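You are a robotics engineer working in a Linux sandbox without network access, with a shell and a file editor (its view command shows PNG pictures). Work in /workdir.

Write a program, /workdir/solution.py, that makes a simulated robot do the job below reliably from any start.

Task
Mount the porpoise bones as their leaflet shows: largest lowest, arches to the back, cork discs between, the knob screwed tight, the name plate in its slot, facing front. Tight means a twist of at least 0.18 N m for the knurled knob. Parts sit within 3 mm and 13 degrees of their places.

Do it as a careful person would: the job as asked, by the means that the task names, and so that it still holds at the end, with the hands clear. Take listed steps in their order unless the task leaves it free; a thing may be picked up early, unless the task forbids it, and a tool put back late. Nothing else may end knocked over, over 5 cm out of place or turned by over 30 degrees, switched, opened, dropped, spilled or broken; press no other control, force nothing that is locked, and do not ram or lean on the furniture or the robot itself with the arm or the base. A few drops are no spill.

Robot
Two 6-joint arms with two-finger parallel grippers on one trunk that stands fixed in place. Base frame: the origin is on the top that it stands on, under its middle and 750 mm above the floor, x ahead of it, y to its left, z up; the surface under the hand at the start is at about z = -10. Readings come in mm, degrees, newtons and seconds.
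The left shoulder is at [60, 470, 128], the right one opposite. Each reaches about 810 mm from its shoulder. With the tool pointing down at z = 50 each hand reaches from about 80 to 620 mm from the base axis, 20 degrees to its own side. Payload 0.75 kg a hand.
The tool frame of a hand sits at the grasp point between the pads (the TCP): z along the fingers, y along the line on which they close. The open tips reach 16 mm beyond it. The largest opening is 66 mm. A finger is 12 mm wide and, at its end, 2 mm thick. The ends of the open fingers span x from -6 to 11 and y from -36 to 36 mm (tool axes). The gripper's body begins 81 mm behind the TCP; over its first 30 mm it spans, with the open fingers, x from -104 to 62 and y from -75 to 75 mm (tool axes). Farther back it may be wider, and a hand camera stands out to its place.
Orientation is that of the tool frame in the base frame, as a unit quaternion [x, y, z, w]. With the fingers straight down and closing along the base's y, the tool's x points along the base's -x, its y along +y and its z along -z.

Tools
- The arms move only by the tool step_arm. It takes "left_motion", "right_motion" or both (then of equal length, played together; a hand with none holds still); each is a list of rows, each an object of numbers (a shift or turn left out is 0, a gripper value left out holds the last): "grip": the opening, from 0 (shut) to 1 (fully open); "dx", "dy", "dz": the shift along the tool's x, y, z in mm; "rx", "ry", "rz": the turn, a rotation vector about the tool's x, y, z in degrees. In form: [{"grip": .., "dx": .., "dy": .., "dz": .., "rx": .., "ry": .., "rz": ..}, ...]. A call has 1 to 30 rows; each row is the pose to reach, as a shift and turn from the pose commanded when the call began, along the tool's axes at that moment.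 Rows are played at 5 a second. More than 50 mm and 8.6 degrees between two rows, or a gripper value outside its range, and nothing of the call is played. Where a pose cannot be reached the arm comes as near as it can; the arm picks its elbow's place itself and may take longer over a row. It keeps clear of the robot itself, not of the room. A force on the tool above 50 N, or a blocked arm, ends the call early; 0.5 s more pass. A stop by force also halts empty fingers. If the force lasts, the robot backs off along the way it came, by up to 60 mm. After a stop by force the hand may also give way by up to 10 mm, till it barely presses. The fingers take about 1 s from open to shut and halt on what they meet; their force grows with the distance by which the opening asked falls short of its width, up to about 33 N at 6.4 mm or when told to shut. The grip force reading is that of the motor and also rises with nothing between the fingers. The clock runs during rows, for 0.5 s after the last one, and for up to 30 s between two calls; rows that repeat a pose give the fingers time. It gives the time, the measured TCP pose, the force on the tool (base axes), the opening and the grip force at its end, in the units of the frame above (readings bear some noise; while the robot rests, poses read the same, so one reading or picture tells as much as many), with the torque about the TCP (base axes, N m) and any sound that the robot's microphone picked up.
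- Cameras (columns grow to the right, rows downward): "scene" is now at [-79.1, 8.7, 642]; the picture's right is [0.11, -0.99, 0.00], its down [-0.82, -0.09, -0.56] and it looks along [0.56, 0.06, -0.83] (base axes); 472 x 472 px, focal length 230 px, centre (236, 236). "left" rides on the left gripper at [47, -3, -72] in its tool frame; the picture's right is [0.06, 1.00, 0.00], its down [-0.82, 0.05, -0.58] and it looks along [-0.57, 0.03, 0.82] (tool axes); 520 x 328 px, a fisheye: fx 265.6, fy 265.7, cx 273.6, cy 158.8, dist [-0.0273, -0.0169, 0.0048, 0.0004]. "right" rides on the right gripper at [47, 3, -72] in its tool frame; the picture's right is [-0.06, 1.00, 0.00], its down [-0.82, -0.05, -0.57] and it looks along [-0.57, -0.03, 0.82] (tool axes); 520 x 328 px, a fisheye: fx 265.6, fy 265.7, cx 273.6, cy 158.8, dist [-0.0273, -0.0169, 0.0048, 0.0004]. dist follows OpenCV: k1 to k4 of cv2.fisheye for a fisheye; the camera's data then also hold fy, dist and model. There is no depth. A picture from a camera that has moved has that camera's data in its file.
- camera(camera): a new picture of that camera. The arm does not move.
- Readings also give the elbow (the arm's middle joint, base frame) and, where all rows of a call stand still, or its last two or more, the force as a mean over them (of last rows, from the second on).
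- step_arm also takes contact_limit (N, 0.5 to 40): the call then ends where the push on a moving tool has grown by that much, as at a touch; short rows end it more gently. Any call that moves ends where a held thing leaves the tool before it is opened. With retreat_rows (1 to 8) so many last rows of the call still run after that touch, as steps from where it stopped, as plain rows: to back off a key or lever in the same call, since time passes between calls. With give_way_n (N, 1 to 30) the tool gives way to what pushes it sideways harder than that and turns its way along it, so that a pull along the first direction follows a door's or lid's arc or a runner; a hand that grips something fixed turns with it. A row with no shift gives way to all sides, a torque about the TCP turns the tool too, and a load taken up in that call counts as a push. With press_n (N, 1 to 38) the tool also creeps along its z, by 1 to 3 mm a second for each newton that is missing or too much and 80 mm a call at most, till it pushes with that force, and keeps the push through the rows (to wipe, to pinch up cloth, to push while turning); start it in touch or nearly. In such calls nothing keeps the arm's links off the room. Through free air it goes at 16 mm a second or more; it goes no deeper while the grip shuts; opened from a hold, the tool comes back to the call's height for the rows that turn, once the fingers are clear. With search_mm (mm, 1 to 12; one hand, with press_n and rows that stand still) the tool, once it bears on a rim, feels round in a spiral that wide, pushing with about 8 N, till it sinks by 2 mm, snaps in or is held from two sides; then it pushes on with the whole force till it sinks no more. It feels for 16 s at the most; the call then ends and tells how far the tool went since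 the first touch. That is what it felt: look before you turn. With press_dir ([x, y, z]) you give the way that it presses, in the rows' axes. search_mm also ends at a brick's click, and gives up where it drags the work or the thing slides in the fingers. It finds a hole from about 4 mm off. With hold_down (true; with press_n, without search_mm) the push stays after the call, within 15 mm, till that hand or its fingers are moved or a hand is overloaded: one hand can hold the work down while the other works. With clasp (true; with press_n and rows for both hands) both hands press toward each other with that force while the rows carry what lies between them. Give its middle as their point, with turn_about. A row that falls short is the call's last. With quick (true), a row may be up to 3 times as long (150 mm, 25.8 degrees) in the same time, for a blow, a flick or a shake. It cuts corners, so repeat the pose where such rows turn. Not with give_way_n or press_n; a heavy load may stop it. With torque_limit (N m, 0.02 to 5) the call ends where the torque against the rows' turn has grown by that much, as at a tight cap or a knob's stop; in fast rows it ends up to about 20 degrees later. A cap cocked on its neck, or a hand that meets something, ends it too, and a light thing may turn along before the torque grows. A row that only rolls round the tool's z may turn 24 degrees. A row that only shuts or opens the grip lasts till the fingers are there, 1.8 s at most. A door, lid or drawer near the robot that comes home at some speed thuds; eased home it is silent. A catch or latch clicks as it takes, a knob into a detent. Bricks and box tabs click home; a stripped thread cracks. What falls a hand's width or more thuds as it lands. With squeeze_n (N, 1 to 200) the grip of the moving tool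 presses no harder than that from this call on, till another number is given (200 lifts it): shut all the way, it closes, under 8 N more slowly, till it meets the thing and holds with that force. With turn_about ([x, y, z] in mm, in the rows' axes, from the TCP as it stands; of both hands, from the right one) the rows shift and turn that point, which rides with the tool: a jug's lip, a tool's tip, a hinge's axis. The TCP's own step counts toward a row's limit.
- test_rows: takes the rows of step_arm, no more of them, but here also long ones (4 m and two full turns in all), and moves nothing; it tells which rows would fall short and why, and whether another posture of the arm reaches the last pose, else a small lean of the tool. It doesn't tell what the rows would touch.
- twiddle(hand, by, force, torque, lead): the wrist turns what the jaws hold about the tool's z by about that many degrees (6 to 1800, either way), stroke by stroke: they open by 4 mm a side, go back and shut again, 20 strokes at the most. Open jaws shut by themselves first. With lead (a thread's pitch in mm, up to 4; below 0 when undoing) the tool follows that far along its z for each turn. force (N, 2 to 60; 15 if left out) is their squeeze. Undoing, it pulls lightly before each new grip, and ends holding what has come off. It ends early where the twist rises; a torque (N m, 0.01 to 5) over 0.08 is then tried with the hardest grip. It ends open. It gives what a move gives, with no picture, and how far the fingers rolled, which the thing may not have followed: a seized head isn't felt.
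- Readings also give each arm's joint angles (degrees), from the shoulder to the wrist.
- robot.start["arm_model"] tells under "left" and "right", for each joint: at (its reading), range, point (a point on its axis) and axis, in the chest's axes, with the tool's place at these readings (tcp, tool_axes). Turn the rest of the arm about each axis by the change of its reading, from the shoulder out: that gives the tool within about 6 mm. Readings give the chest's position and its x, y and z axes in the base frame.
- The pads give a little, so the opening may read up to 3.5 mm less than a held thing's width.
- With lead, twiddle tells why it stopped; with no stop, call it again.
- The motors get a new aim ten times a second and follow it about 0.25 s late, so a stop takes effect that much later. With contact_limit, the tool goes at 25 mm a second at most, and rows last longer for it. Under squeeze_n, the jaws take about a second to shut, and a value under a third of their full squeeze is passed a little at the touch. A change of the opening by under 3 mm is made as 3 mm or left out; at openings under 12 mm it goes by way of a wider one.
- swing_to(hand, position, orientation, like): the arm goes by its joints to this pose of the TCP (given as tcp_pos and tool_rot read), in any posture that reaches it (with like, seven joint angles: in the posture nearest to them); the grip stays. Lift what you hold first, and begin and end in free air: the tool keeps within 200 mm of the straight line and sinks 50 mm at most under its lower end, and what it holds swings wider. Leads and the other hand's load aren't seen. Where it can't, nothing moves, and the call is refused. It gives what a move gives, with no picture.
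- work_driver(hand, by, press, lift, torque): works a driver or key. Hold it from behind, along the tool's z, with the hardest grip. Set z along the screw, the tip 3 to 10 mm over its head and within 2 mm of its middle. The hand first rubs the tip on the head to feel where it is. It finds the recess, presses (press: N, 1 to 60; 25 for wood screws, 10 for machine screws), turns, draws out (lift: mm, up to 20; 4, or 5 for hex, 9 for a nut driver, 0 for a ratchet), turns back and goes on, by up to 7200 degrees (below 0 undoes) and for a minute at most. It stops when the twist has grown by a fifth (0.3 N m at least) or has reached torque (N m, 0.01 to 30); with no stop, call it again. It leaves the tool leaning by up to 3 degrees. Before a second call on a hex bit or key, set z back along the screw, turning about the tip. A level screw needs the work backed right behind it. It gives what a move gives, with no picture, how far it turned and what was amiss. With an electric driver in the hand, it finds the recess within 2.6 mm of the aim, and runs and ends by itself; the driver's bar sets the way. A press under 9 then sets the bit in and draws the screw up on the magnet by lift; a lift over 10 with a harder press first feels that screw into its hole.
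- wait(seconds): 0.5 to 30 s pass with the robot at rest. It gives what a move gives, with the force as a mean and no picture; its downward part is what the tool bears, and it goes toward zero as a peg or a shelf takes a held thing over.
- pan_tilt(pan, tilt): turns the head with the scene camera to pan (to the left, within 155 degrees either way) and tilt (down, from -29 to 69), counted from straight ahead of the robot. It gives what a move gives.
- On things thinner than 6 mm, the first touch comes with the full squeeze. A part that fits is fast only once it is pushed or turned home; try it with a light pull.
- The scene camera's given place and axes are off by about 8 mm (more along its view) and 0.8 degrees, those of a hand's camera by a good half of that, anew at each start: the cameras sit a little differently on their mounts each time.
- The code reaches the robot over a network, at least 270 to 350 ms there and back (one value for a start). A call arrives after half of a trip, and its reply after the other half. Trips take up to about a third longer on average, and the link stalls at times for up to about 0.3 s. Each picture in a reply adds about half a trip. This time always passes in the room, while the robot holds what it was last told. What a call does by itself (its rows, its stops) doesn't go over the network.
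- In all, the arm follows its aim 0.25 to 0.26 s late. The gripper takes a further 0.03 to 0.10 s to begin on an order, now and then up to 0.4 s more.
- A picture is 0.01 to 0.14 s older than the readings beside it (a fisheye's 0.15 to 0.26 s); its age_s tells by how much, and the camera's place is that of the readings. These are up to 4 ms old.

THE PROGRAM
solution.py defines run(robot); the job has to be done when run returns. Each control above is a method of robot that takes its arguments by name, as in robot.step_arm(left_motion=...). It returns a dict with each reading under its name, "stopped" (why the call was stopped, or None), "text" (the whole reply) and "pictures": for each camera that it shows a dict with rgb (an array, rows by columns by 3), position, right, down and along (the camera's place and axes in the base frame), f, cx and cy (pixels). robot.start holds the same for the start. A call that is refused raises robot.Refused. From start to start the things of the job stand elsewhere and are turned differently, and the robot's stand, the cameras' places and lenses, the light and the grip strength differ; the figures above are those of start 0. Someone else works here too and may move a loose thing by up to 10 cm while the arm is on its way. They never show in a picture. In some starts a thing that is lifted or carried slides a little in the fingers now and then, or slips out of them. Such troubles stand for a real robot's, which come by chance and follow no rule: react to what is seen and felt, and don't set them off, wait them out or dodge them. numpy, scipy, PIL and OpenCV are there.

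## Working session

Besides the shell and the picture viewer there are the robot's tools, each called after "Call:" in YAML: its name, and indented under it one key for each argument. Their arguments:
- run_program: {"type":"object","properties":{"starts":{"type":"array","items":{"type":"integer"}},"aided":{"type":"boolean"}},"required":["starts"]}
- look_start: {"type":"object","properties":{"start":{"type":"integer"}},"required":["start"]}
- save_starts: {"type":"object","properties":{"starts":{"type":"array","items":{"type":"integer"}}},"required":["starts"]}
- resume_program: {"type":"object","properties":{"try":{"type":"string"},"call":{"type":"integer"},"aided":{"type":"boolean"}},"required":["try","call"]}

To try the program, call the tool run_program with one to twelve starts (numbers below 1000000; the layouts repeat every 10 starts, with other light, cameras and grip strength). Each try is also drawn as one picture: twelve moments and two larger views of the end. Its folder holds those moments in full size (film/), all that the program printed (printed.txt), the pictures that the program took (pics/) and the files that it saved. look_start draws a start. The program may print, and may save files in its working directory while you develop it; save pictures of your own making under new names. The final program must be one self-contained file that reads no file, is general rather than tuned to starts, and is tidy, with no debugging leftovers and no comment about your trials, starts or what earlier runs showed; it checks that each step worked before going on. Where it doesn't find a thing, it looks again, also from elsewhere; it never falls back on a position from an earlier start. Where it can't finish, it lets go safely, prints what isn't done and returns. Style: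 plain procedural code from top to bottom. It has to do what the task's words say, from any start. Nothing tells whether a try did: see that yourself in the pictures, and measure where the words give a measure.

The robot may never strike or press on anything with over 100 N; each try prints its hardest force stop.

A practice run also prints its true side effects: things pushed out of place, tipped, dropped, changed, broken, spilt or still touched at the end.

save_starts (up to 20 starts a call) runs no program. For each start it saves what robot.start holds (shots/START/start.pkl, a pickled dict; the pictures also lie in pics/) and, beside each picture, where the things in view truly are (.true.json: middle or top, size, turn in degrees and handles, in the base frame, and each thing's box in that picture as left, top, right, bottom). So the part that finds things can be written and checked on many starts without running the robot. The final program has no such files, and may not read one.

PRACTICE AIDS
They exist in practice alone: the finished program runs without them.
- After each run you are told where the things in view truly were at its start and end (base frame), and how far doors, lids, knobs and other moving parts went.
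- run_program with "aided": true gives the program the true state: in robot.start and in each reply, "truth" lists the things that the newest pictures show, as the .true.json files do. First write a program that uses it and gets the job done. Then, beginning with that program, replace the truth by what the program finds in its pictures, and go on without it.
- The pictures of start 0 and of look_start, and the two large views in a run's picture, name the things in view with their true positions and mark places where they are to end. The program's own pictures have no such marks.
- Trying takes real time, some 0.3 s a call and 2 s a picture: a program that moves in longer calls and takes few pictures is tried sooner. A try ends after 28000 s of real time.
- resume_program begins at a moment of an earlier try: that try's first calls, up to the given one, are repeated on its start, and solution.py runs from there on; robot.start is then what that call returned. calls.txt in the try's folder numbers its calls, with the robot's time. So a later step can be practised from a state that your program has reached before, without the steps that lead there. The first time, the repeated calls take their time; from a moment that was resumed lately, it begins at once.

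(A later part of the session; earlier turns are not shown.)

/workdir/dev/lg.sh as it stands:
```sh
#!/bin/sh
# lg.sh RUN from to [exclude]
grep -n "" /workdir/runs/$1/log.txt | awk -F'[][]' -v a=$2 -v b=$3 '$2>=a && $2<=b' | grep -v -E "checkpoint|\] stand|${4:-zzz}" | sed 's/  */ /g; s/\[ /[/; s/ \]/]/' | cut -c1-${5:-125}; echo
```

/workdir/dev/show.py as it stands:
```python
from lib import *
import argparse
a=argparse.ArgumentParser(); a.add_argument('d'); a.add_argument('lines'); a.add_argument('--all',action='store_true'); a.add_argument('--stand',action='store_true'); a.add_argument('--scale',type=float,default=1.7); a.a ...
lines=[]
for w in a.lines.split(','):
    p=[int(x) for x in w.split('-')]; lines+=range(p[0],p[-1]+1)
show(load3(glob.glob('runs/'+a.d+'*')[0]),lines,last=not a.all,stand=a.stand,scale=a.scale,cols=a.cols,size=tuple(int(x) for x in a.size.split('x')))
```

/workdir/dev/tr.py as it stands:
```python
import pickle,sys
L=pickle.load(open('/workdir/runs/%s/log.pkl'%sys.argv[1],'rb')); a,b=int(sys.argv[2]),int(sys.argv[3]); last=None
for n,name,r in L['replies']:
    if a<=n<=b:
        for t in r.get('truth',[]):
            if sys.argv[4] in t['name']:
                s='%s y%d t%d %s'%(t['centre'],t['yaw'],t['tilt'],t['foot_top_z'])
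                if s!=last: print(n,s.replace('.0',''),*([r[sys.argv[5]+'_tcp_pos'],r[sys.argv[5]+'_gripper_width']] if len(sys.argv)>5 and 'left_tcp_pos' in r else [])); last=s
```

Call:
run_program:
  starts: [120,121,122,123,124,125,126,127,128,129,135,138]
  aided: true

```text
start 120: the program ran to its end; ended at 1290 s after 708 calls; force stops 0; side effects: none; picture: runs/037_start120/film.png
truly, at the start (base frame, mm): largest vertebra middle [414.0, -162.0, 8.0], turned -84.0 degrees; cork disc middle [191.0, 98.0, 7.0], turned -88.0 degrees; second largest vertebra middle [395.0, 231.0, 8.0], turned -94.0 degrees; cork disc middle [193.0, 50.0, 7.0], turned -88.0 degrees; third largest vertebra middle [261.0, 284.0, 7.0], turned -144.0 degrees; cork disc middle [195.0, 2.0, 7.0], turned -88.0 degrees; third smallest vertebra middle [293.0, -224.0, 7.0], turned -123.0 degrees; cork disc middle [197.0, -47.0, 7.0], turned -88.0 degrees; second smallest vertebra middle [302.0, -75.0, 6.0], turned -81.0 degrees; cork disc middle [199.0, -95.0, 7.0], turned -88.0 degrees; smallest vertebra middle [325.0, 137.0, 6.0], turned -93.0 degrees; name plate middle [182.0, 205.0, 9.0], turned -88.0 degrees; knurled knob middle [193.0, -164.0, 6.0], turned -33.0 degrees; bone display stand middle [320.0, 31.0, 95.0], turned -88.0 degrees; tail bone project board middle [407.0, 35.0, -3.0], turned -88.0 degrees; tail bone leaflet middle [558.0, 41.0, 122.0], turned -88.0 degrees
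truly, at the end (base frame, mm): largest vertebra middle [348.0, 31.0, 39.0], turned -87.0 degrees; second largest vertebra middle [346.0, 32.0, 68.0], turned -86.0 degrees; third largest vertebra middle [343.0, 32.0, 95.0], turned -84.0 degrees; third smallest vertebra middle [340.0, 31.0, 122.0], turned -87.0 degrees; second smallest vertebra middle [337.0, 31.0, 147.0], turned -88.0 degrees; smallest vertebra middle [334.0, 31.0, 172.0], turned -89.0 degrees; name plate middle [275.0, 28.0, 32.0], turned -87.0 degrees; knurled knob middle [325.0, 30.0, 192.0], turned -13.0 degrees
All parts are mounted.

start 121: the program ran to its end; ended at 1350 s after 716 calls; force stops 0; side effects: none; picture: runs/037_start121/film.png
truly, at the start (base frame, mm): largest vertebra middle [329.0, -262.0, 14.0], turned -90.0 degrees; cork disc middle [133.0, 27.0, 13.0], turned -94.0 degrees; second largest vertebra middle [354.0, 138.0, 13.0], turned -100.0 degrees; cork disc middle [130.0, -22.0, 13.0], turned -94.0 degrees; third largest vertebra middle [239.0, 195.0, 13.0], turned 125.0 degrees; cork disc middle [126.0, -72.0, 13.0], turned -94.0 degrees; third smallest vertebra middle [104.0, -340.0, 9.0], turned 141.0 degrees; cork disc middle [123.0, -121.0, 13.0], turned -94.0 degrees; second smallest vertebra middle [225.0, -161.0, 12.0], turned -87.0 degrees; cork disc middle [119.0, -170.0, 13.0], turned -94.0 degrees; smallest vertebra middle [178.0, 62.0, 11.0], turned 177.0 degrees; name plate middle [136.0, 135.0, 15.0], turned -94.0 degrees; knurled knob middle [114.0, -249.0, 12.0], turned -94.0 degrees; tail bone leaflet middle [498.0, -73.0, 132.0], turned -94.0 degrees; bone display stand middle [256.0, -56.0, 102.0], turned -94.0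 degrees; tail bone project board middle [344.0, -62.0, 3.0], turned -94.0 degrees
truly, at the end (base frame, mm): largest vertebra middle [285.0, -59.0, 45.0], turned -95.0 degrees; second largest vertebra middle [282.0, -60.0, 74.0], turned -97.0 degrees; third largest vertebra middle [279.0, -58.0, 102.0], turned -93.0 degrees; third smallest vertebra middle [276.0, -58.0, 129.0], turned -94.0 degrees; second smallest vertebra middle [273.0, -58.0, 155.0], turned -97.0 degrees; cork disc middle [261.0, -57.0, 60.0], turned -77.0 degrees; smallest vertebra middle [270.0, -58.0, 180.0], turned -98.0 degrees; name plate middle [210.0, -53.0, 38.0], turned -94.0 degrees; knurled knob middle [261.0, -57.0, 201.0], turned 53.0 degrees; bone display stand middle [256.0, -57.0, 102.0], turned -95.0 degrees
All parts are mounted.

start 122: the program ran to its end; ended at 1607 s after 941 calls; force stops 0; side effects: none; picture: runs/037_start122/film.png
truly, at the start (base frame, mm): largest vertebra middle [477.0, -180.0, 14.0], turned -88.0 degrees; cork disc middle [265.0, 34.0, 12.0], turned -89.0 degrees; second largest vertebra middle [435.0, 196.0, 13.0], turned 91.0 degrees; cork disc middle [266.0, -14.0, 12.0], turned -89.0 degrees; third largest vertebra middle [325.0, 194.0, 12.0], turned 97.0 degrees; cork disc middle [267.0, -61.0, 12.0], turned -89.0 degrees; third smallest vertebra middle [328.0, -313.0, 12.0], turned 176.0 degrees; cork disc middle [268.0, -109.0, 12.0], turned -89.0 degrees; second smallest vertebra middle [316.0, -180.0, 12.0], turned -109.0 degrees; cork disc middle [270.0, -157.0, 12.0], turned -89.0 degrees; smallest vertebra middle [397.0, 70.0, 11.0], turned -94.0 degrees; name plate middle [258.0, 139.0, 15.0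], turned -89.0 degrees; knurled knob middle [243.0, -224.0, 12.0], turned 24.0 degrees; bone display stand middle [391.0, -34.0, 99.0], turned -89.0 degrees; tail bone project board middle [476.0, -32.0, 3.0], turned -89.0 degrees; tail bone leaflet middle [624.0, -28.0, 125.0], turned -89.0 degrees
truly, at the end (base frame, mm): largest vertebra middle [417.0, -34.0, 44.0], turned -92.0 degrees; second largest vertebra middle [414.0, -34.0, 72.0], turned -93.0 degrees; third largest vertebra middle [411.0, -33.0, 99.0], turned -91.0 degrees; third smallest vertebra middle [408.0, -33.0, 125.0], turned -92.0 degrees; second smallest vertebra middle [405.0, -33.0, 150.0], turned -92.0 degrees; smallest vertebra middle [402.0, -33.0, 175.0], turned -94.0 degrees; name plate middle [344.0, -32.0, 37.0], turned -90.0 degrees; knurled knob middle [394.0, -33.0, 194.0], turned -89.0 degrees
197 bone 2: stopped in row 8 (left hand): the held thing left the tool
All parts are mounted.

start 123: the program ran to its end; ended at 1445 s after 825 calls; force stops 0; side effects: none; picture: runs/037_start123/film.png
truly, at the start (base frame, mm): largest vertebra middle [363.0, -324.0, 9.0], turned -92.0 degrees; cork disc middle [158.0, 18.0, 10.0], turned -89.0 degrees; second largest vertebra middle [357.0, 141.0, 11.0], turned -95.0 degrees; cork disc middle [159.0, -29.0, 10.0], turned -89.0 degrees; third largest vertebra middle [243.0, 228.0, 7.0], turned 73.0 degrees; cork disc middle [160.0, -75.0, 10.0], turned -89.0 degrees; third smallest vertebra middle [199.0, -328.0, 6.0], turned -5.0 degrees; cork disc middle [161.0, -122.0, 10.0], turned -89.0 degrees; second smallest vertebra middle [328.0, -204.0, 10.0], turned 99.0 degrees; cork disc middle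 [162.0, -169.0, 10.0], turned -89.0 degrees; smallest vertebra middle [210.0, 113.0, 9.0], turned -105.0 degrees; name plate middle [152.0, 121.0, 13.0], turned -89.0 degrees; knurled knob middle [155.0, -260.0, 10.0], turned -76.0 degrees; bone display stand middle [281.0, -50.0, 95.0], turned -89.0 degrees; tail bone project board middle [365.0, -48.0, 1.0], turned -89.0 degrees; tail bone leaflet middle [509.0, -44.0, 127.0], turned -89.0 degrees
truly, at the end (base frame, mm): largest vertebra middle [306.0, -50.0, 41.0], turned -92.0 degrees; second largest vertebra middle [303.0, -50.0, 69.0], turned -92.0 degrees; third largest vertebra middle [300.0, -50.0, 95.0], turned -93.0 degrees; third smallest vertebra middle [298.0, -50.0, 121.0], turned -93.0 degrees; second smallest vertebra middle [295.0, -50.0, 145.0], turned -95.0 degrees; smallest vertebra middle [292.0, -51.0, 169.0], turned -95.0 degrees; name plate middle [235.0, -48.0, 34.0], turned -92.0 degrees; knurled knob middle [283.0, -50.0, 188.0], turned -112.0 degrees; bone display stand middle [279.0, -50.0, 95.0], turned -92.0 degrees
All parts are mounted.

start 124: the program ran to its end; ended at 1449 s after 810 calls; force stops 0; side effects: none; picture: runs/037_start124/film.png
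truly, at the start (base frame, mm): largest vertebra middle [462.0, -371.0, 15.0], turned -162.0 degrees; cork disc middle [224.0, 25.0, 14.0], turned -94.0 degrees; second largest vertebra middle [454.0, 142.0, 15.0], turned -100.0 degrees; cork disc middle [220.0, -26.0, 14.0], turned -94.0 degrees; third largest vertebra middle [323.0, 154.0, 14.0], turned -89.0 degrees; cork disc middle [217.0, -77.0, 14.0], turned -94.0 degrees; third smallest vertebra middle [308.0, -342.0, 14.0], turned 92.0 degrees; cork disc middle [214.0, -128.0, 14.0], turned -94.0 degrees; second smallest vertebra middle [405.0, -227.0, 13.0], turned 58.0 degrees; cork disc middle [210.0, -179.0, 14.0], turned -94.0 degrees; smallest vertebra middle [308.0, 56.0, 13.0], turned -100.0 degrees; name plate middle [226.0, 139.0, 17.0], turned -94.0 degrees; knurled knob middle [213.0, -232.0, 13.0], turned 15.0 degrees
truly, at the end (base frame, mm): largest vertebra middle [383.0, -66.0, 48.0], turned -97.0 degrees; cork disc middle [358.0, -63.0, 122.0], turned -137.0 degrees; second largest vertebra middle [380.0, -67.0, 78.0], turned -99.0 degrees; cork disc middle [358.0, -64.0, 176.0], turned -108.0 degrees; third largest vertebra middle [377.0, -66.0, 107.0], turned -99.0 degrees; cork disc middle [358.0, -63.0, 93.0], turned -139.0 degrees; third smallest vertebra middle [373.0, -66.0, 135.0], turned -99.0 degrees; cork disc middle [358.0, -63.0, 149.0], turned -72.0 degrees; second smallest vertebra middle [370.0, -66.0, 163.0], turned -102.0 degrees; cork disc middle [358.0, -64.0, 63.0], turned -69.0 degrees; smallest vertebra middle [367.0, -66.0, 189.0], turned -104.0 degrees; name plate middle [306.0, -57.0, 40.0], turned -97.0 degrees; knurled knob middle [358.0, -63.0, 210.0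], turned -67.0 degrees
All parts are mounted.

start 125: the program ran to its end; ended at 1706 s after 951 calls; force stops 0; side effects: none; picture: runs/037_start125/film.png
truly, at the start (base frame, mm): largest vertebra middle [371.0, -222.0, 10.0], turned -79.0 degrees; cork disc middle [119.0, 29.0, 9.0], turned -83.0 degrees; second largest vertebra middle [300.0, 135.0, 10.0], turned -94.0 degrees; cork disc middle [125.0, -21.0, 9.0], turned -83.0 degrees; third largest vertebra middle [272.0, 271.0, 5.0], turned -62.0 degrees; cork disc middle [131.0, -71.0, 9.0], turned -83.0 degrees; third smallest vertebra middle [249.0, -280.0, 9.0], turned 126.0 degrees; cork disc middle [137.0, -121.0, 9.0], turned -83.0 degrees; second smallest vertebra middle [248.0, -141.0, 8.0], turned -76.0 degrees; cork disc middle [143.0, -171.0, 9.0], turned -83.0 degrees; smallest vertebra middle [364.0, -56.0, 8.0], turned -170.0 degrees; name plate middle [101.0, 138.0, 11.0], turned -83.0 degrees; knurled knob middle [153.0, -250.0, 8.0], turned -83.0 degrees
truly, at the end (base frame, mm): largest vertebra middle [287.0, -30.0, 42.0], turned -84.0 degrees; cork disc middle [263.0, -33.0, 141.0], turned -123.0 degrees; second largest vertebra middle [284.0, -30.0, 72.0], turned -84.0 degrees; cork disc middle [263.0, -32.0, 167.0], turned -94.0 degrees; third largest vertebra middle [281.0, -30.0, 100.0], turned -83.0 degrees; cork disc middle [263.0, -32.0, 114.0], turned -140.0 degrees; third smallest vertebra middle [278.0, -31.0, 128.0], turned -84.0 degrees; cork disc middle [263.0, -32.0, 86.0], turned -79.0 degrees; second smallest vertebra middle [275.0, -31.0, 154.0], turned -84.0 degrees; smallest vertebra middle [272.0, -32.0, 180.0], turned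 -87.0 degrees; name plate middle [212.0, -39.0, 35.0], turned -83.0 degrees; knurled knob middle [263.0, -32.0, 200.0], turned 37.0 degrees
123 bone 1: stopped in row 7 (right hand): the held thing left the tool
257 bone 1: stopped in row 8 (right hand): the held thing left the tool
All parts are mounted.

start 126: the program ran to its end; ended at 3886 s after 2163 calls; force stops 0; side effects: tail knob is still touched; picture: runs/037_start126/film.png
truly, at the start (base frame, mm): largest vertebra middle [401.0, -310.0, 12.0], turned -89.0 degrees; cork disc middle [183.0, -13.0, 11.0], turned -92.0 degrees; second largest vertebra middle [434.0, 168.0, 12.0], turned 1.0 degrees; cork disc middle [181.0, -65.0, 11.0], turned -92.0 degrees; third largest vertebra middle [296.0, 192.0, 11.0], turned -83.0 degrees; cork disc middle [180.0, -118.0, 11.0], turned -92.0 degrees; third smallest vertebra middle [275.0, -354.0, 11.0], turned 24.0 degrees; cork disc middle [178.0, -170.0, 11.0], turned -92.0 degrees; second smallest vertebra middle [289.0, -209.0, 10.0], turned -85.0 degrees; cork disc middle [177.0, -223.0, 11.0], turned -92.0 degrees; smallest vertebra middle [177.0, 184.0, 9.0], turned 32.0 degrees; name plate middle [181.0, 103.0, 14.0], turned -92.0 degrees; knurled knob middle [171.0, -279.0, 10.0], turned 165.0 degrees; bone display stand middle [317.0, -95.0, 107.0], turned -92.0 degrees
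truly, at the end (base frame, mm): largest vertebra middle [346.0, -96.0, 46.0], turned -91.0 degrees; cork disc middle [322.0, -95.0, 176.0], turned -135.0 degrees; second largest vertebra middle [343.0, -97.0, 77.0], turned -94.0 degrees; cork disc middle [321.0, -96.0, 149.0], turned -150.0 degrees; third largest vertebra middle [340.0, -96.0, 106.0], turned -92.0 degrees; cork disc middle [321.0, -96.0, 121.0], turned -126.0 degrees; third smallest vertebra middle [337.0, -96.0, 135.0], turned -91.0 degrees; cork disc middle [321.0, -96.0, 92.0], turned -65.0 degrees; second smallest vertebra middle [334.0, -96.0, 162.0], turned -91.0 degrees; cork disc middle [321.0, -96.0, 61.0], turned -87.0 degrees; smallest vertebra middle [330.0, -96.0, 189.0], turned -95.0 degrees; name plate middle [266.0, -94.0, 38.0], turned -92.0 degrees; knurled knob middle [171.0, -403.0, 293.0], turned 118.0 degrees; bone display stand middle [316.0, -95.0, 107.0], turned -92.0 degrees
505 knob: stopped in row 6 (right hand): the held thing left the tool
558 knob: the knob is not where it was
622 knob: stopped in row 6 (right hand): the held thing left the tool
913 knob: the knob does not go over the stud
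1261 knob: the fingers missed the knob
1453 knob: no hand can bring the knob to its place
1645 knob: no hand can bring the knob to its place
1854 knob: the fingers missed the knob
2114 knob: the knob does not go over the stud
2115 knob: there is no place to set the knob down
there is no place to set the knob down
Not done: knob

start 127: the program ran to its end; ended at 1550 s after 757 calls; force stops 0; side effects: none; picture: runs/037_start127/film.png
truly, at the start (base frame, mm): largest vertebra middle [346.0, -219.0, 17.0], turned -87.0 degrees; cork disc middle [143.0, 47.0, 15.0], turned -91.0 degrees; second largest vertebra middle [349.0, 165.0, 16.0], turned -97.0 degrees; cork disc middle [142.0, 0.0, 15.0], turned -91.0 degrees; third largest vertebra middle [123.0, 263.0, 12.0], turned 1.0 degrees; cork disc middle [141.0, -47.0, 16.0], turned -91.0 degrees; third smallest vertebra middle [208.0, -287.0, 15.0], turned -128.0 degrees; cork disc middle [141.0, -95.0, 16.0], turned -91.0 degrees; second smallest vertebra middle [241.0, -128.0, 15.0], turned -84.0 degrees; cork disc middle [140.0, -142.0, 16.0], turned -91.0 degrees; smallest vertebra middle [216.0, 109.0, 14.0], turned 19.0 degrees; name plate middle [140.0, 152.0, 18.0], turned -91.0 degrees; knurled knob middle [120.0, -211.0, 15.0], turned -56.0 degrees; tail bone leaflet middle [496.0, -27.0, 136.0], turned -91.0 degrees
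truly, at the end (base frame, mm): largest vertebra middle [291.0, -25.0, 47.0], turned -92.0 degrees; second largest vertebra middle [288.0, -24.0, 75.0], turned -91.0 degrees; third largest vertebra middle [285.0, -24.0, 102.0], turned -91.0 degrees; third smallest vertebra middle [282.0, -24.0, 128.0], turned -90.0 degrees; second smallest vertebra middle [279.0, -25.0, 153.0], turned -92.0 degrees; smallest vertebra middle [276.0, -24.0, 177.0], turned -92.0 degrees; name plate middle [219.0, -23.0, 40.0], turned -92.0 degrees; knurled knob middle [268.0, -24.0, 196.0], turned -155.0 degrees
294 cork disc 3: stopped in row 11 (left hand): the held thing left the tool
549 knob: the fingers missed the stand
567 knob: the fingers missed the stand
All parts are mounted.

start 128: the program ran to its end; ended at 1421 s after 769 calls; force stops 0; side effects: none; picture: runs/037_start128/film.png
truly, at the start (base frame, mm): largest vertebra middle [417.0, -325.0, 15.0], turned -90.0 degrees; cork disc middle [205.0, -9.0, 14.0], turned -94.0 degrees; second largest vertebra middle [447.0, 111.0, 15.0], turned -100.0 degrees; cork disc middle [201.0, -62.0, 14.0], turned -94.0 degrees; third largest vertebra middle [329.0, 126.0, 14.0], turned -171.0 degrees; cork disc middle [197.0, -116.0, 14.0], turned -94.0 degrees; third smallest vertebra middle [284.0, -379.0, 14.0], turned -106.0 degrees; cork disc middle [193.0, -170.0, 14.0], turned -94.0 degrees; second smallest vertebra middle [305.0, -214.0, 13.0], turned -87.0 degrees; cork disc middle [189.0, -223.0, 14.0], turned -94.0 degrees; smallest vertebra middle [357.0, 17.0, 13.0], turned -99.0 degrees; name plate middle [209.0, 110.0, 17.0], turned -94.0 degrees; knurled knob middle [183.0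, -288.0, 13.0], turned 40.0 degrees; bone display stand middle [339.0, -100.0, 112.0], turned -94.0 degrees; tail bone project board middle [435.0, -107.0, 4.0], turned -94.0 degrees; tail bone leaflet middle [603.0, -120.0, 128.0], turned -94.0 degrees
truly, at the end (base frame, mm): largest vertebra middle [370.0, -103.0, 50.0], turned -95.0 degrees; cork disc middle [343.0, -101.0, 156.0], turned -116.0 degrees; second largest vertebra middle [366.0, -103.0, 81.0], turned -96.0 degrees; cork disc middle [343.0, -101.0, 127.0], turned -116.0 degrees; third largest vertebra middle [363.0, -102.0, 112.0], turned -95.0 degrees; cork disc middle [343.0, -101.0, 184.0], turned -131.0 degrees; third smallest vertebra middle [359.0, -102.0, 142.0], turned -95.0 degrees; cork disc middle [344.0, -100.0, 97.0], turned -151.0 degrees; second smallest vertebra middle [357.0, -102.0, 170.0], turned -96.0 degrees; cork disc middle [343.0, -100.0, 66.0], turned -80.0 degrees; smallest vertebra middle [353.0, -102.0, 197.0], turned -98.0 degrees; name plate middle [288.0, -96.0, 42.0], turned -95.0 degrees; knurled knob middle [344.0, -100.0, 219.0], turned -52.0 degrees; bone display stand middle [338.0, -100.0, 112.0], turned -95.0 degrees
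All parts are mounted.

start 129: the program ran to its end; ended at 1268 s after 682 calls; force stops 0; side effects: none; picture: runs/037_start129/film.png
truly, at the start (base frame, mm): largest vertebra middle [455.0, -243.0, 10.0], turned -79.0 degrees; cork disc middle [189.0, 26.0, 9.0], turned -83.0 degrees; second largest vertebra middle [403.0, 188.0, 10.0], turned -89.0 degrees; cork disc middle [195.0, -27.0, 9.0], turned -83.0 degrees; third largest vertebra middle [267.0, 176.0, 9.0], turned -78.0 degrees; cork disc middle [201.0, -80.0, 9.0], turned -83.0 degrees; third smallest vertebra middle [344.0, -263.0, 8.0], turned 22.0 degrees; cork disc middle [207.0, -133.0, 9.0], turned -83.0 degrees; second smallest vertebra middle [325.0, -156.0, 8.0], turned -76.0 degrees; cork disc middle [214.0, -186.0, 9.0], turned -83.0 degrees; smallest vertebra middle [333.0, 79.0, 7.0], turned -88.0 degrees; name plate middle [171.0, 142.0, 12.0], turned -83.0 degrees; knurled knob middle [223.0, -271.0, 8.0], turned -83.0 degrees
truly, at the end (base frame, mm): largest vertebra middle [367.0, -34.0, 44.0], turned -83.0 degrees; second largest vertebra middle [364.0, -35.0, 76.0], turned -83.0 degrees; third largest vertebra middle [361.0, -36.0, 106.0], turned -84.0 degrees; third smallest vertebra middle [358.0, -36.0, 135.0], turned -86.0 degrees; cork disc middle [342.0, -38.0, 91.0], turned -71.0 degrees; second smallest vertebra middle [355.0, -37.0, 164.0], turned -86.0 degrees; cork disc middle [342.0, -38.0, 60.0], turned -72.0 degrees; smallest vertebra middle [352.0, -37.0, 191.0], turned -85.0 degrees; name plate middle [287.0, -43.0, 36.0], turned -83.0 degrees; knurled knob middle [342.0, -38.0, 213.0], turned 77.0 degrees
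All parts are mounted.

start 135: the program ran to its end; ended at 1403 s after 718 calls; force stops 0; side effects: none; picture: runs/037_start135/film.png
truly, at the start (base frame, mm): largest vertebra middle [371.0, -222.0, 10.0], turned -79.0 degrees; cork disc middle [119.0, 29.0, 9.0], turned -83.0 degrees; second largest vertebra middle [300.0, 135.0, 9.0], turned -94.0 degrees; cork disc middle [125.0, -21.0, 9.0], turned -83.0 degrees; third largest vertebra middle [272.0, 271.0, 5.0], turned -62.0 degrees; cork disc middle [131.0, -71.0, 9.0], turned -83.0 degrees; third smallest vertebra middle [249.0, -280.0, 9.0], turned 126.0 degrees; cork disc middle [137.0, -121.0, 9.0], turned -83.0 degrees; second smallest vertebra middle [248.0, -141.0, 8.0], turned -76.0 degrees; cork disc middle [143.0, -171.0, 9.0], turned -83.0 degrees; smallest vertebra middle [364.0, -56.0, 8.0], turned -170.0 degrees; name plate middle [101.0, 138.0, 11.0], turned -83.0 degrees; knurled knob middle [153.0, -250.0, 8.0], turned -83.0 degrees
truly, at the end (base frame, mm): largest vertebra middle [287.0, -28.0, 42.0], turned -83.0 degrees; cork disc middle [263.0, -31.0, 141.0], turned -124.0 degrees; second largest vertebra middle [284.0, -28.0, 72.0], turned -83.0 degrees; cork disc middle [263.0, -31.0, 167.0], turned -106.0 degrees; third largest vertebra middle [281.0, -29.0, 100.0], turned -83.0 degrees; cork disc middle [264.0, -31.0, 114.0], turned -123.0 degrees; third smallest vertebra middle [278.0, -29.0, 128.0], turned -83.0 degrees; cork disc middle [264.0, -31.0, 86.0], turned -83.0 degrees; second smallest vertebra middle [275.0, -29.0, 154.0], turned -84.0 degrees; smallest vertebra middle [272.0, -30.0, 180.0], turned -84.0 degrees; name plate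 middle [211.0, -37.0, 35.0], turned -83.0 degrees; knurled knob middle [263.0, -31.0, 201.0], turned 135.0 degrees
All parts are mounted.

start 138: the program ran to its end; ended at 1583 s after 856 calls; force stops 0; side effects: none; picture: runs/037_start138/film.png
truly, at the start (base frame, mm): largest vertebra middle [417.0, -325.0, 15.0], turned -90.0 degrees; cork disc middle [205.0, -9.0, 14.0], turned -94.0 degrees; second largest vertebra middle [447.0, 111.0, 15.0], turned -100.0 degrees; cork disc middle [201.0, -63.0, 14.0], turned -94.0 degrees; third largest vertebra middle [329.0, 126.0, 14.0], turned -171.0 degrees; cork disc middle [197.0, -116.0, 14.0], turned -94.0 degrees; third smallest vertebra middle [284.0, -379.0, 14.0], turned -107.0 degrees; cork disc middle [193.0, -170.0, 14.0], turned -94.0 degrees; second smallest vertebra middle [305.0, -214.0, 13.0], turned -87.0 degrees; cork disc middle [189.0, -223.0, 14.0], turned -94.0 degrees; smallest vertebra middle [357.0, 17.0, 13.0], turned -99.0 degrees; name plate middle [209.0, 109.0, 17.0], turned -94.0 degrees; knurled knob middle [183.0, -288.0, 13.0], turned 40.0 degrees; bone display stand middle [338.0, -100.0, 112.0], turned -94.0 degrees; tail bone project board middle [435.0, -107.0, 4.0], turned -94.0 degrees
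truly, at the end (base frame, mm): largest vertebra middle [368.0, -102.0, 50.0], turned -94.0 degrees; cork disc middle [342.0, -100.0, 127.0], turned -108.0 degrees; second largest vertebra middle [365.0, -103.0, 81.0], turned -97.0 degrees; cork disc middle [342.0, -100.0, 184.0], turned -108.0 degrees; third largest vertebra middle [362.0, -101.0, 112.0], turned -92.0 degrees; cork disc middle [342.0, -100.0, 156.0], turned -134.0 degrees; third smallest vertebra middle [358.0, -102.0, 142.0], turned -96.0 degrees; cork disc middle [342.0, -100.0, 66.0], turned -42.0 degrees; second smallest vertebra middle [355.0, -102.0, 170.0], turned -97.0 degrees; cork disc middle [343.0, -100.0, 97.0], turned -134.0 degrees; smallest vertebra middle [352.0, -101.0, 197.0], turned -98.0 degrees; name plate middle [286.0, -96.0, 42.0], turned -95.0 degrees; knurled knob middle [342.0, -100.0, 219.0], turned -63.0 degrees; bone display stand middle [337.0, -100.0, 112.0], turned -95.0 degrees
278 bone 3: stopped in row 7 (right hand): the held thing left the tool
All parts are mounted.
```

```bash
cd /workdir; cp dev/final_d.py solution.py; dev/lg.sh 037_start126 495 1460 "before closing" 135 | head -120
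```

```text
273:[497] measure knob 3 [-0.2 -0.2 0.5 -0. -0. -0.] 0.90
274:[497] measure knob 1 [-0.1 0. 0.1 0. 0. 0.] 0.96
276:[500] held knob [-0.6 0.5 -0.7 -0.1 -0.1 -0.] 0.95 1.00
277:[502] held knob [0.1 0. -0.1 -0. 0. 0.] 0.90 0.90
278:[503] stop right stopped in row 6 (right hand): the held thing left the tool; the commanded pose is now the measured one [0.02, -0.
279:[505] TROUBLE stopped in row 6 (right hand): the held thing left the tool
282:[527] find knob 0.58 [96.2 -228.4 -8.1] 179.99 [ 0. -0. -1.] 0.00
283:[533] measure knob 3 [-0.2 -1.1 -0.6 0. -0. 0.] 0.69
284:[533] measure knob 3 [-0. -0. 0. -0. 0. -0.] 0.72
286:[533] tip up [(3, 'right'), (3, 'right'), (2, 'right'), (3, 'left'), (3, 'right'), (2, 'right')]
287:[533] take knob right 89.99 -45.00
288:[538] measure knob 2 [-0. -0.1 0.1 0. 0. -0.] 0.68
289:[541] measure knob 3 [-0.1 -0.1 0.2 0. 0. -0.] 0.66
290:[541] measure knob 1 [-0.5 -0.2 0.3 0. 0. 0.] 0.71
292:[544] held knob [2.9 0.4 -2.4 0.6 2.8 0.6] 0.64 0.89
293:[546] held knob [0. 0. -0. -0. 0. -0.] 0.89 0.86
294:[552] tip up [(6, 'right'), (5, 'right')]
295:[552] take knob right -2.69 44.65
296:[558] measure knob 2 [3.9 3.8 -0.5 0.1 -0.4 2.4] 0.18
297:[558] TROUBLE the knob is not where it was
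300:[580] find knob 0.68 [305.7 -285.9 14.8] -0.01 [ 1. -0. 0.] 0.00
301:[586] measure knob 3 [0.4 8.5 -2.9 -0. -0. 3.1] 0.73
302:[586] measure knob 3 [-0. 0. -0. 0. 0. -0.2] 0.73
304:[586] tip up [(6, 'right'), (5, 'right')]
305:[586] take knob right 1.45 45.00
306:[591] measure knob 2 [0.7 9.2 -0.9 0. -0. -1.5] 0.79
307:[594] measure knob 3 [0.4 1.8 -0.3 0. -0. -0.5] 0.65
308:[594] measure knob 1 [0.2 0.6 0.1 0. 0. 0.] 0.91
310:[598] held knob [1.6 0.4 0.7 -0.1 0.3 -0.1] 0.95 1.00
311:[600] held knob [0.1 -0.2 -0. 0. 0. 0.] 0.91 1.00
312:[606] plan knob 0.01 right [90]
313:[606] take knob right 42.71 0.15
314:[611] measure knob 2 [-0.5 0.2 -0.7 -0.1 0.1 -0.] 0.98
315:[614] measure knob 3 [-0. 0.1 0.1 0. -0. 0.] 0.93
316:[614] measure knob 1 [-0.1 0.2 0.1 0. 0. 0.] 0.87
318:[617] held knob [-0.6 0.5 -1.1 -0.1 -0.1 0.] 1.00 1.00
319:[619] held knob [-0. 0.1 -0.2 -0. 0. -0.] 1.00 1.00
320:[620] stop right stopped in row 6 (right hand): the held thing left the tool; the commanded pose is now the measured one [0.0, -0.0
321:[622] TROUBLE stopped in row 6 (right hand): the held thing left the tool
324:[644] find knob 0.55
325:[728] find knob 0.93 [315.4 -227.8 10.2] -86.26 [ 1. -0. 0.] 0.00
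326:[734] measure knob 3 [0.5 0.6 0.3 0. -0. -0.2] 0.78
327:[734] measure knob 3 [-0. 0. 0. -0. 0. 0.1] 0.76
329:[734] tip up []
330:[734] drag right [309.8 -235.4 23.7] [ -6.9 -39.4 0.]
331:[755] find knob 0.55
332:[839] find knob 0.78 [294.9 -214.7 19.6] 0.01 [-0. 0. 1.] 0.00
333:[845] measure knob 3 [-0.2 -0.8 -1.5 10. -10.5 -0.] 0.74
334:[845] measure knob 3 [-0.1 -0. -0.1 0.6 -0.8 -0.] 0.75
335:[845] plan knob 0.18 right [90]
336:[845] take knob right 59.42 14.74
337:[850] measure knob 2 [-0.2 -0.9 1.1 -1.5 3. 0.3] 0.73
338:[853] measure knob 3 [-0.2 -0.2 0.4 -0. 0.4 0.1] 0.73
339:[853] measure knob 1 [-0.1 -0.1 0. 0. 0. 0.] 0.73
341:[861] held knob [-0.5 0.7 -0.5 -0.2 -0.1 -0.] 0.79 0.79
342:[863] held knob [-0. 0.1 -0.1 -0. -0. -0.] 0.83 0.86
343:[865] held knob [0.1 0. 0. -0. 0. 0.] 0.83 0.87
345:[876] down 4 [-1.1 1.2 -4.8]
346:[877] held knob [-0.1 -0.2 -0.2 0. -0. -0.] 0.82 0.81
347:[879] held knob [-0.2 -0.1 -0.2 0. -0. -0.] 0.77 0.73
349:[885] down 4 [1. 1.5 -5.2]
350:[886] held knob [-0.1 0. -0.3 -0. -0. -0.] 0.91 0.96
351:[888] held knob [-0.1 -0.1 -0.3 0. -0. -0.] 0.77 0.86
353:[892] down 4 [0.2 0.5 -4.5]
354:[893] held knob [-0.1 0. -0.2 -0. -0. -0.] 0.91 0.86
355:[895] held knob [-0.1 -0. -0.2 -0. -0. -0.] 0.82 0.86
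357:[898] down 4 [0.1 0.6 -4.8]
358:[899] held knob [0.1 -0.1 -1.2 -2.8 2. -0.] 0.62 0.76
359:[901] held knob [-0.2 -0.1 -0.2 0. -0. 0.] 0.90 0.91
361:[903] down 4 [-0.7 -0.1 -4.9]
362:[904] held knob [-0.2 0. -0.2 -0. -0. 0.] 0.90 0.76
363:[906] held knob [-0.1 -0. -0.1 0. -0. 0.] 0.90 0.90
365:[911] down 4 [-0. -1. -5.3]
366:[912] held knob [-0. 0. -0.2 -0. -0. 0.] 0.81 0.84
367:[913] TROUBLE the knob does not go over the stud
370:[939] find knob 0.55
371:[1023] find knob 0.88 [265.2 -256.9 10.9] 76.79 [ 1. -0. 0.] 0.00
372:[1029] measure knob 3 [-0.3 0. -0.7 0. 0. -0.1] 0.88
373:[1029] measure knob 3 [-0. 0. 0. -0. -0. 0.] 0.89
375:[1029] tip up []
376:[1029] drag right [259. -265.2 23.3] [ 37.6 -13.7 0.]
377:[1050] find knob 0.55
378:[1134] find knob 0.89 [246.1 -242. 10.9] 47.04 [ 1. -0. 0.] 0.00
379:[1140] measure knob 3 [-0.2 -0.1 -0.5 -0. -0. 0.7] 0.86
380:[1140] measure knob 3 [-0.1 0. 0.1 -0. 0. 0.2] 0.81
381:[1140] tip up []
382:[1140] drag right [239.8 -250.4 23.5] [ 37.6 -13.7 0.]
383:[1162] find knob 0.90 [251.6 -242.8 10.2] -135.06 [1. 0. 0.] 0.00
384:[1168] measure knob 3 [0.4 0.5 0.1 -0. 0. 1.5] 0.90
385:[1168] measure knob 3 [0. 0. 0. 0. -0. 0.1] 0.90
386:[1168] tip up []
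387:[1168] drag right [246.1 -250.7 23.4] [ 37.6 -13.7 0.]
388:[1189] find knob 0.91 [257.8 -245.6 9.7] -87.41 [ 1. -0. -0.] 0.00
389:[1195] measure knob 3 [0.4 0.4 0.6 -0. -0. -0.] 0.89
390:[1195] measure knob 3 [-0. 0. 0. 0. 0. 0.1] 0.88
391:[1195] tip up []
392:[1195] drag right [252.3 -253.4 23.4] [ 37.6 -13.7 0.]
393:[1216] find knob 0.88 [228.5 -220.5 9.1] -140.00 [ 1. -0. 0.] 0.00
394:[1222] measure knob 3 [1. 0.4 1.2 -0. 0. -2.] 0.85
395:[1222] measure knob 3 [0. -0. 0. -0. -0. -0.2] 0.84
396:[1222] tip up []
397:[1222] drag right [223.7 -228.5 23.3] [ 37.6 -13.7 0.]
398:[1244] find knob 0.77 [202.8 -212.6 19.6] 0.05 [-0. 0. 1.] 9.39
399:[1250] measure knob 3 [-0.1 -1. 0.8 4.4 3.7 0.4] 0.53
400:[1250] measure knob 3 [0.1 -0.1 -0. 0.7 0.4 0.] 0.56
401:[1250] plan knob 0.21 right [90]
402:[1250] take knob right 20.03 -0.76
403:[1255] measure knob 2 [-0.9 1.9 -1.7 -2.5 -3.9 -0.7] 0.75
404:[1258] measure knob 3 [0.1 0.2 -0.3 -0.3 -0.3 -0.1] 0.70
405:[1258] measure knob 1 [0.1 0. 0.1 0. 0. 0.] 0.66
407:[1261] TROUBLE the fingers missed the knob
410:[1283] find knob 0.94 [205.7 -202.4 9.8] -123.05 [ 1. -0. -0.] 0.00
411:[1289] measure knob 3 [-0.1 -0.1 0.5 -0. -0. 1.] 0.82
412:[1289] measure knob 3 [-0. -0. 0. -0. 0. 0.2] 0.87
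414:[1289] tip up []
415:[1289] drag right [199.7 -210.8 23.4] [ 37.6 -13.7 0.]
416:[1310] find knob 0.90 [208.9 -202.8 10.] -106.29 [ 1. -0. -0.] 0.00
417:[1316] measure knob 3 [0.4 0.4 0.1 0. -0. 2.7] 0.89
418:[1316] measure knob 3 [-0.1 0.1 0. -0. 0. 0.5] 0.87
419:[1316] tip up []
```

```bash
cd /workdir; sed -n '/^def free_places/,/^def planned/p' dev/parts/70_pick.py
```

```text
def free_places(hand, part, grasp):
    """Costs and poses on the board beside the stand where the hand can set the part down, the best first.
    Upright bones and the upright plate are best set down as they are to stand on the stand."""
    points, places, front = obstacles(part), [], heading(on_rod(0)[:3, 0])
    tree = cKDTree(points[:, :2])
    rest = raised(at_rest(part, part["up"]), max(0, part["depth"] - part["height"] + 0.4))
    aligned = part["kind"] not in ROUND and part["up"][2] > 0
    for radius in (135, 160, 185, 210):
        for angle in np.multiply.outer([1, -1], [60, 75, 90, 105, 120]).ravel():
            shift = (on_rod(0)[:3, 3] + flat(front + angle) * radius) * [1, 1, 0]
            ways = []
            for turn in range(-180, 180, 45):
                placed = pose(shift, UP * (front + turn)) @ rest
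                free = tree.query(apply(placed, part["points"])[:, :2])[0].min()
                cost = taking_cost(hand, dict(part, pose=placed), grasp, points) if free > 8 else np.inf
                if cost < np.inf:
                    ways.append((cost + 30 / free + (angle * SIDE[hand] < 0) + aligned * abs(turn) / 5, placed))
            places += sorted(ways, key=lambda way: way[0])[:1]
    return sorted(places, key=lambda place: place[0])


def set_down(hand, placed):
    grasp = inv(arms[hand]["held"]["in hand"])
    travel(hand, raised(placed, 25) @ grasp)
    settle(hand, raised(placed, 5) @ grasp, 1.5)
    slide(hand, raised(placed, -1.5) @ grasp, 3)
    let_go(hand)


def restage(part, plan, present_cost):
    """Move a part that lies awkwardly to where its plan costs less; False if there is no such way."""
    points = obstacles(part)
    grasps = [(taking_cost(hand, part, grasp_of(part, yaw, pitch), points) + abs(pitch) / 10, hand, yaw, pitch)
              for hand in HANDS for pitch in (0, 15, -15, 30) for yaw in grasp_yaws(part)]
    ways = []
    for cost, hand, yaw, pitch in sorted(grasps)[:5]:
        grasp = grasp_of(part, yaw, pitch)
        for more, placed in free_places(hand, part, grasp)[:12] if cost < np.inf and len(ways) < 3 else ():
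            later = plan(dict(part, pose=placed))[0]
            if later < min(present_cost - 5, 25):
                ways.append((cost + more + 2 * later, hand, grasp, placed))
    if ways:
        _, hand, grasp, placed = min(ways, key=lambda way: way[0])
        take(hand, part, grasp)
        set_down(hand, placed)
    return bool(ways)


def tipping_grasps(part):
    """Grasps from over an edge by which a fallen part can be tipped a quarter turn toward upright,
    each with the part's direction that is up after it."""
    up, size = up_of(part["pose"]), np.ptp(part["points"], axis=0)
    if part["kind"] == "plate" and not up[1]:
        sides = np.array([[0, 1, 0], [0, -1, 0]])
    else:
        sides = flat([0, 90, 180, 270]).round() if up[2] else [UP]
    pad = np.maximum(np.maximum(size / 2 - 12.5, 7.3 - size / 2), 0)
    grasps = []
    for side in sides:
        for closing in (np.cross(up, side), np.cross(side, up)):
            along = -unit(up + side)
            grasp = frame((up + side) * pad - UP * size / 2, [np.cross(closing, along), closing, along])
            grasps.append((grasp @ pose((-3, 0, -12)), side))
    return grasps


def tip_up(part):
    """Tip a fallen part a quarter turn toward upright; False if no hand can."""
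    points, ways = obstacles(part), []
    for grasp, up in tipping_grasps(part):
        tipped = dict(part, up=up, width=np.ptp(part["points"] @ grasp[:3, 1]))
        for hand in HANDS:
            cost = taking_cost(hand, tipped, grasp, points)
            for more, placed in free_places(hand, tipped, grasp)[:1] if cost < np.inf else ():
                ways.append((cost + more, hand, grasp, tipped, placed))
    debug("tip up", [(round(way[0]), way[1]) for way in ways])
    if ways:
        _, hand, grasp, tipped, placed = min(ways, key=lambda way: way[0])
        part.update(tipped)
        take(hand, part, grasp)
        set_down(hand, placed)
    return bool(ways)


def drag_clear(part):
    """Draw a part that no hand can grip out into the open, with the shut fingertips on its top."""
    points, body, up = obstacles(part), apply(part["pose"], part["points"]), up_of(part["pose"])
    tree, height = cKDTree(points[:, :2]), np.ptp(part["points"] @ up)
    way = max(40 * flat(np.arange(0, 360, 20)),
              key=lambda way: sum(tree.query((body + share * way)[:, :2])[0].min() for share in (0.3, 0.6, 1)))
    first = middle_of(part) + UP * height / 2
    last = np.append((first + way)[:2], world["floor"] + height)
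    stances = [(strain(hand, tool_at(first, natural(hand, first) + turn, pitch)) + abs(pitch) / 10, hand, turn, pitch)
               for hand in HANDS for turn in (0, 45, -45, 90, -90) for pitch in (0, 15, -15, 30)]
    for _, hand, turn, pitch in sorted(stances):
        start, end = (pose(top) @ grasp_of({"depth": 1}, natural(hand, first) + turn, pitch) for top in (first, last))
        if all(is_free(hand, raised(tool, more), 0, 3, points) for tool in (start, end) for more in (5, 30)):
            debug("drag", hand, first, way)
            make_way(hand)
            set_opening(hand, 0)
            travel(hand, raised(start, 25))
            settle(hand, raised(start, 8), 1.5)
            slide(hand, start, 3, push=-1.5 * UP)
            slide(hand, end, 4, push=-1.5 * UP)
            slide(hand, raised(end, 30))
            part["pose"] = pose(last - first) @ part["pose"]
            if not search(hand, part):
                raise Trouble(f"the {part['name']} is not where it was drawn to")
            return
    raise Trouble(f"no hand can get at the {part['name']}")


def planned(part, plan):
```

```bash
cd /workdir; python dev/tr.py 037_start126 500 1300 knob | awk '{k=$0; sub(/^[^ ]* /,"",k); if(k!=p) print; p=k}' | cut -c1-100 | head -50; python dev/show.py 037_start126 327,334,339,342,373,400,405,412 --cols 4 --size 320x240 --scale 2
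```

```text
500 [170, -279, 10] y165 t0 [-1, 21]
501 [170, -279, 44] y165 t0 [33, 55]
503 [98, -230, 4] y-60 t180 [-7, 15]
543 [97, -230, 4] y-60 t180 [-7, 15]
545 [97, -231, 39] y-60 t180 [28, 50]
547 [326, -304, 146] y92 t88 [128, 164]
548 [318, -307, 36] y92 t88 [18, 54]
549 [319, -308, 16] y93 t87 [-2, 35]
550 [320, -307, 13] y93 t87 [-6, 31]
551 [319, -306, 12] y88 t90 [-5, 30]
552 [319, -305, 12] y88 t90 [-5, 29]
553 [319, -303, 12] y88 t90 [-4, 28]
554 [319, -300, 12] y-89 t90 [-1, 26]
555 [319, -299, 12] y-91 t90 [-2, 27]
557 [319, -297, 12] y-91 t90 [-3, 28]
559 [319, -296, 12] y-91 t90 [-4, 29]
560 [319, -295, 12] y-91 t90 [-5, 29]
561 [319, -294, 12] y-92 t90 [-5, 30]
562 [319, -293, 12] y-92 t90 [-6, 30]
563 [319, -292, 12] y-92 t90 [-6, 30]
564 [319, -291, 12] y-92 t90 [-6, 31]
566 [319, -290, 12] y-92 t90 [-6, 31]
567 [319, -288, 12] y-92 t90 [-6, 31]
569 [319, -286, 12] y-92 t90 [-6, 30]
571 [319, -285, 12] y-92 t90 [-5, 30]
573 [319, -284, 12] y-92 t90 [-5, 29]
574 [319, -284, 12] y-92 t90 [-4, 29]
575 [319, -283, 12] y-92 t90 [-4, 28]
576 [319, -282, 12] y-92 t90 [-4, 28]
577 [319, -281, 12] y-92 t90 [-3, 28]
578 [319, -281, 12] y-92 t90 [-3, 27]
579 [319, -280, 12] y-92 t90 [-1, 26]
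581 [320, -276, 12] y-92 t90 [-3, 28]
583 [320, -274, 12] y-92 t90 [-5, 29]
585 [320, -272, 12] y-92 t90 [-5, 30]
587 [320, -270, 12] y-92 t90 [-6, 31]
588 [320, -268, 12] y-92 t90 [-6, 31]
590 [320, -266, 12] y-92 t90 [-6, 31]
592 [320, -265, 12] y-92 t90 [-6, 30]
593 [320, -264, 12] y-92 t90 [-5, 30]
596 [320, -263, 12] y-92 t90 [-5, 29]
597 [320, -265, 12] y-90 t90 [-4, 28]
599 [318, -267, 45] y-90 t90 [29, 61]
601 [313, -306, 35] y28 t1 [24, 46]
602 [314, -304, 16] y28 t1 [5, 27]
603 [314, -305, 15] y28 t1 [4, 26]
604 [314, -305, 10] y28 t0 [-1, 21]
605 [313, -305, 10] y28 t0 [-1, 21]
618 [312, -306, 44] y28 t0 [33, 55]
620 [347, -259, 12] y-35 t90 [-6, 31]
```

View /workdir/v/m1.png

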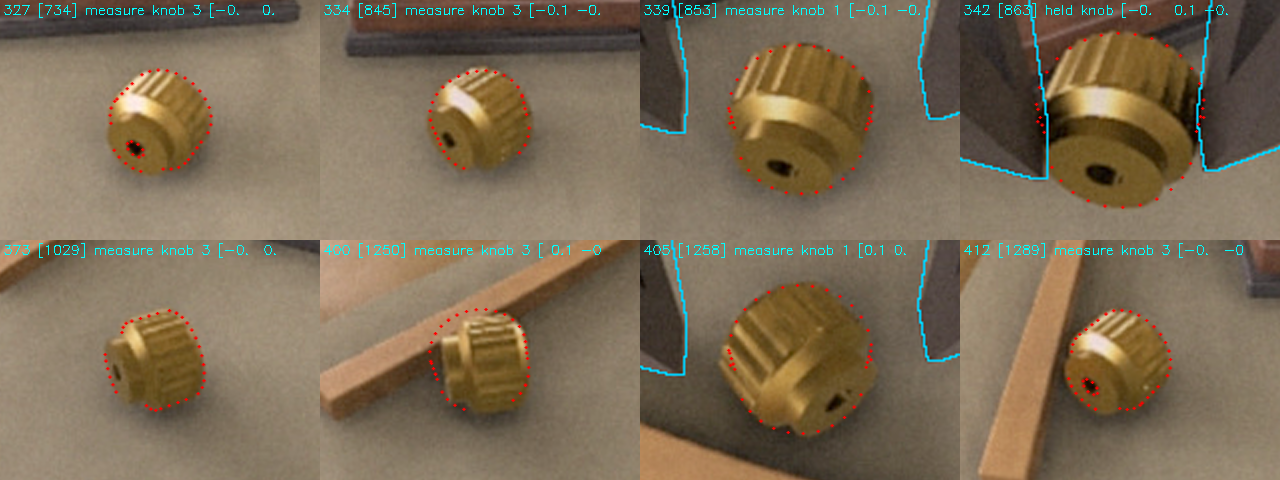

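```bash
cd /workdir; sed -n '/^def taking_cost/,/^def /p;/^def knob_edges/,/^def /p' dev/parts/*.py
```

```text
def knob_edges(sizes, eye):
    radius, height, body, neck = sizes[0] * np.array([12.13, 20, 13.7, 7.5])
    steep = unit(eye + UP * body / 2)[2]
    near, far, under = (0, 1), (-1, 0), steep < 0
    return np.vstack([rim(radius, -2.5, eye, WARM, *(near if under else far), 2.5, 28),
                      rim(radius, 1 - body, eye, WARM, *((-0.6, 0) if under else (0, 0.45)), 1, 28),
                      rim(neck, -height, eye, WARM, *((-1, -0.6) if under else (0.6, 1)), 0, 20),
                      rim(2.6 * sizes[0], -height, eye, -LIGHT, -1, 1, 0, 8, 2 * (steep < -0.5)),
                      tube(np.linspace(-3, 1 - body, 5)[:, None] * UP, radius, WARM, abs(steep) < 0.93),
                      tube(np.linspace(-2 - body, -height, 3)[:, None] * UP, neck, WARM, abs(steep) < 0.25)])


def holder_edges(middle, foot, scale, eye, contrast, worth=1.0):
def taking_cost(hand, part, grasp, points):
    """How hard it is for the hand to take the part so, among the points; infinite where it cannot.
    A grasp that has been tried more than once costs more each time."""
    tool, opening = part["pose"] @ grasp, part["width"] + 16
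    bottom = apply(part["pose"], part["points"])[:, 2].min() - max(0, part["depth"] - part["height"])
    tips, body = (apply(tool, block_corners(blocks))[:, 2].min() for blocks in np.split(hand_blocks(opening), [1]))
    cost = strain(hand, tool) if tips > bottom - 0.8 and body > max(bottom, world["floor"]) + 5 else np.inf
    if cost < np.inf:
        cost += strain(hand, backed(tool, 45)) + strain(hand, raised(tool, 40))
        above = points[points[:, 2] > bottom + 1]
        free = min(room(t, width, above) for width in (part["width"], opening) for t in (tool, backed(tool, 20)))
        clear = is_free(hand, backed(tool, 45), opening, 8, points)
        cost += max(0, 6 - free) ** 2 if free > 1.5 and clear else np.inf
    tries = sum(other == hand and np.allclose(tried, grasp) for other, tried in part["grasps tried"])
    return cost / 3 + 3 * max(0, tries - 1)


def release_height(hand, part, grasp, yaw):
```

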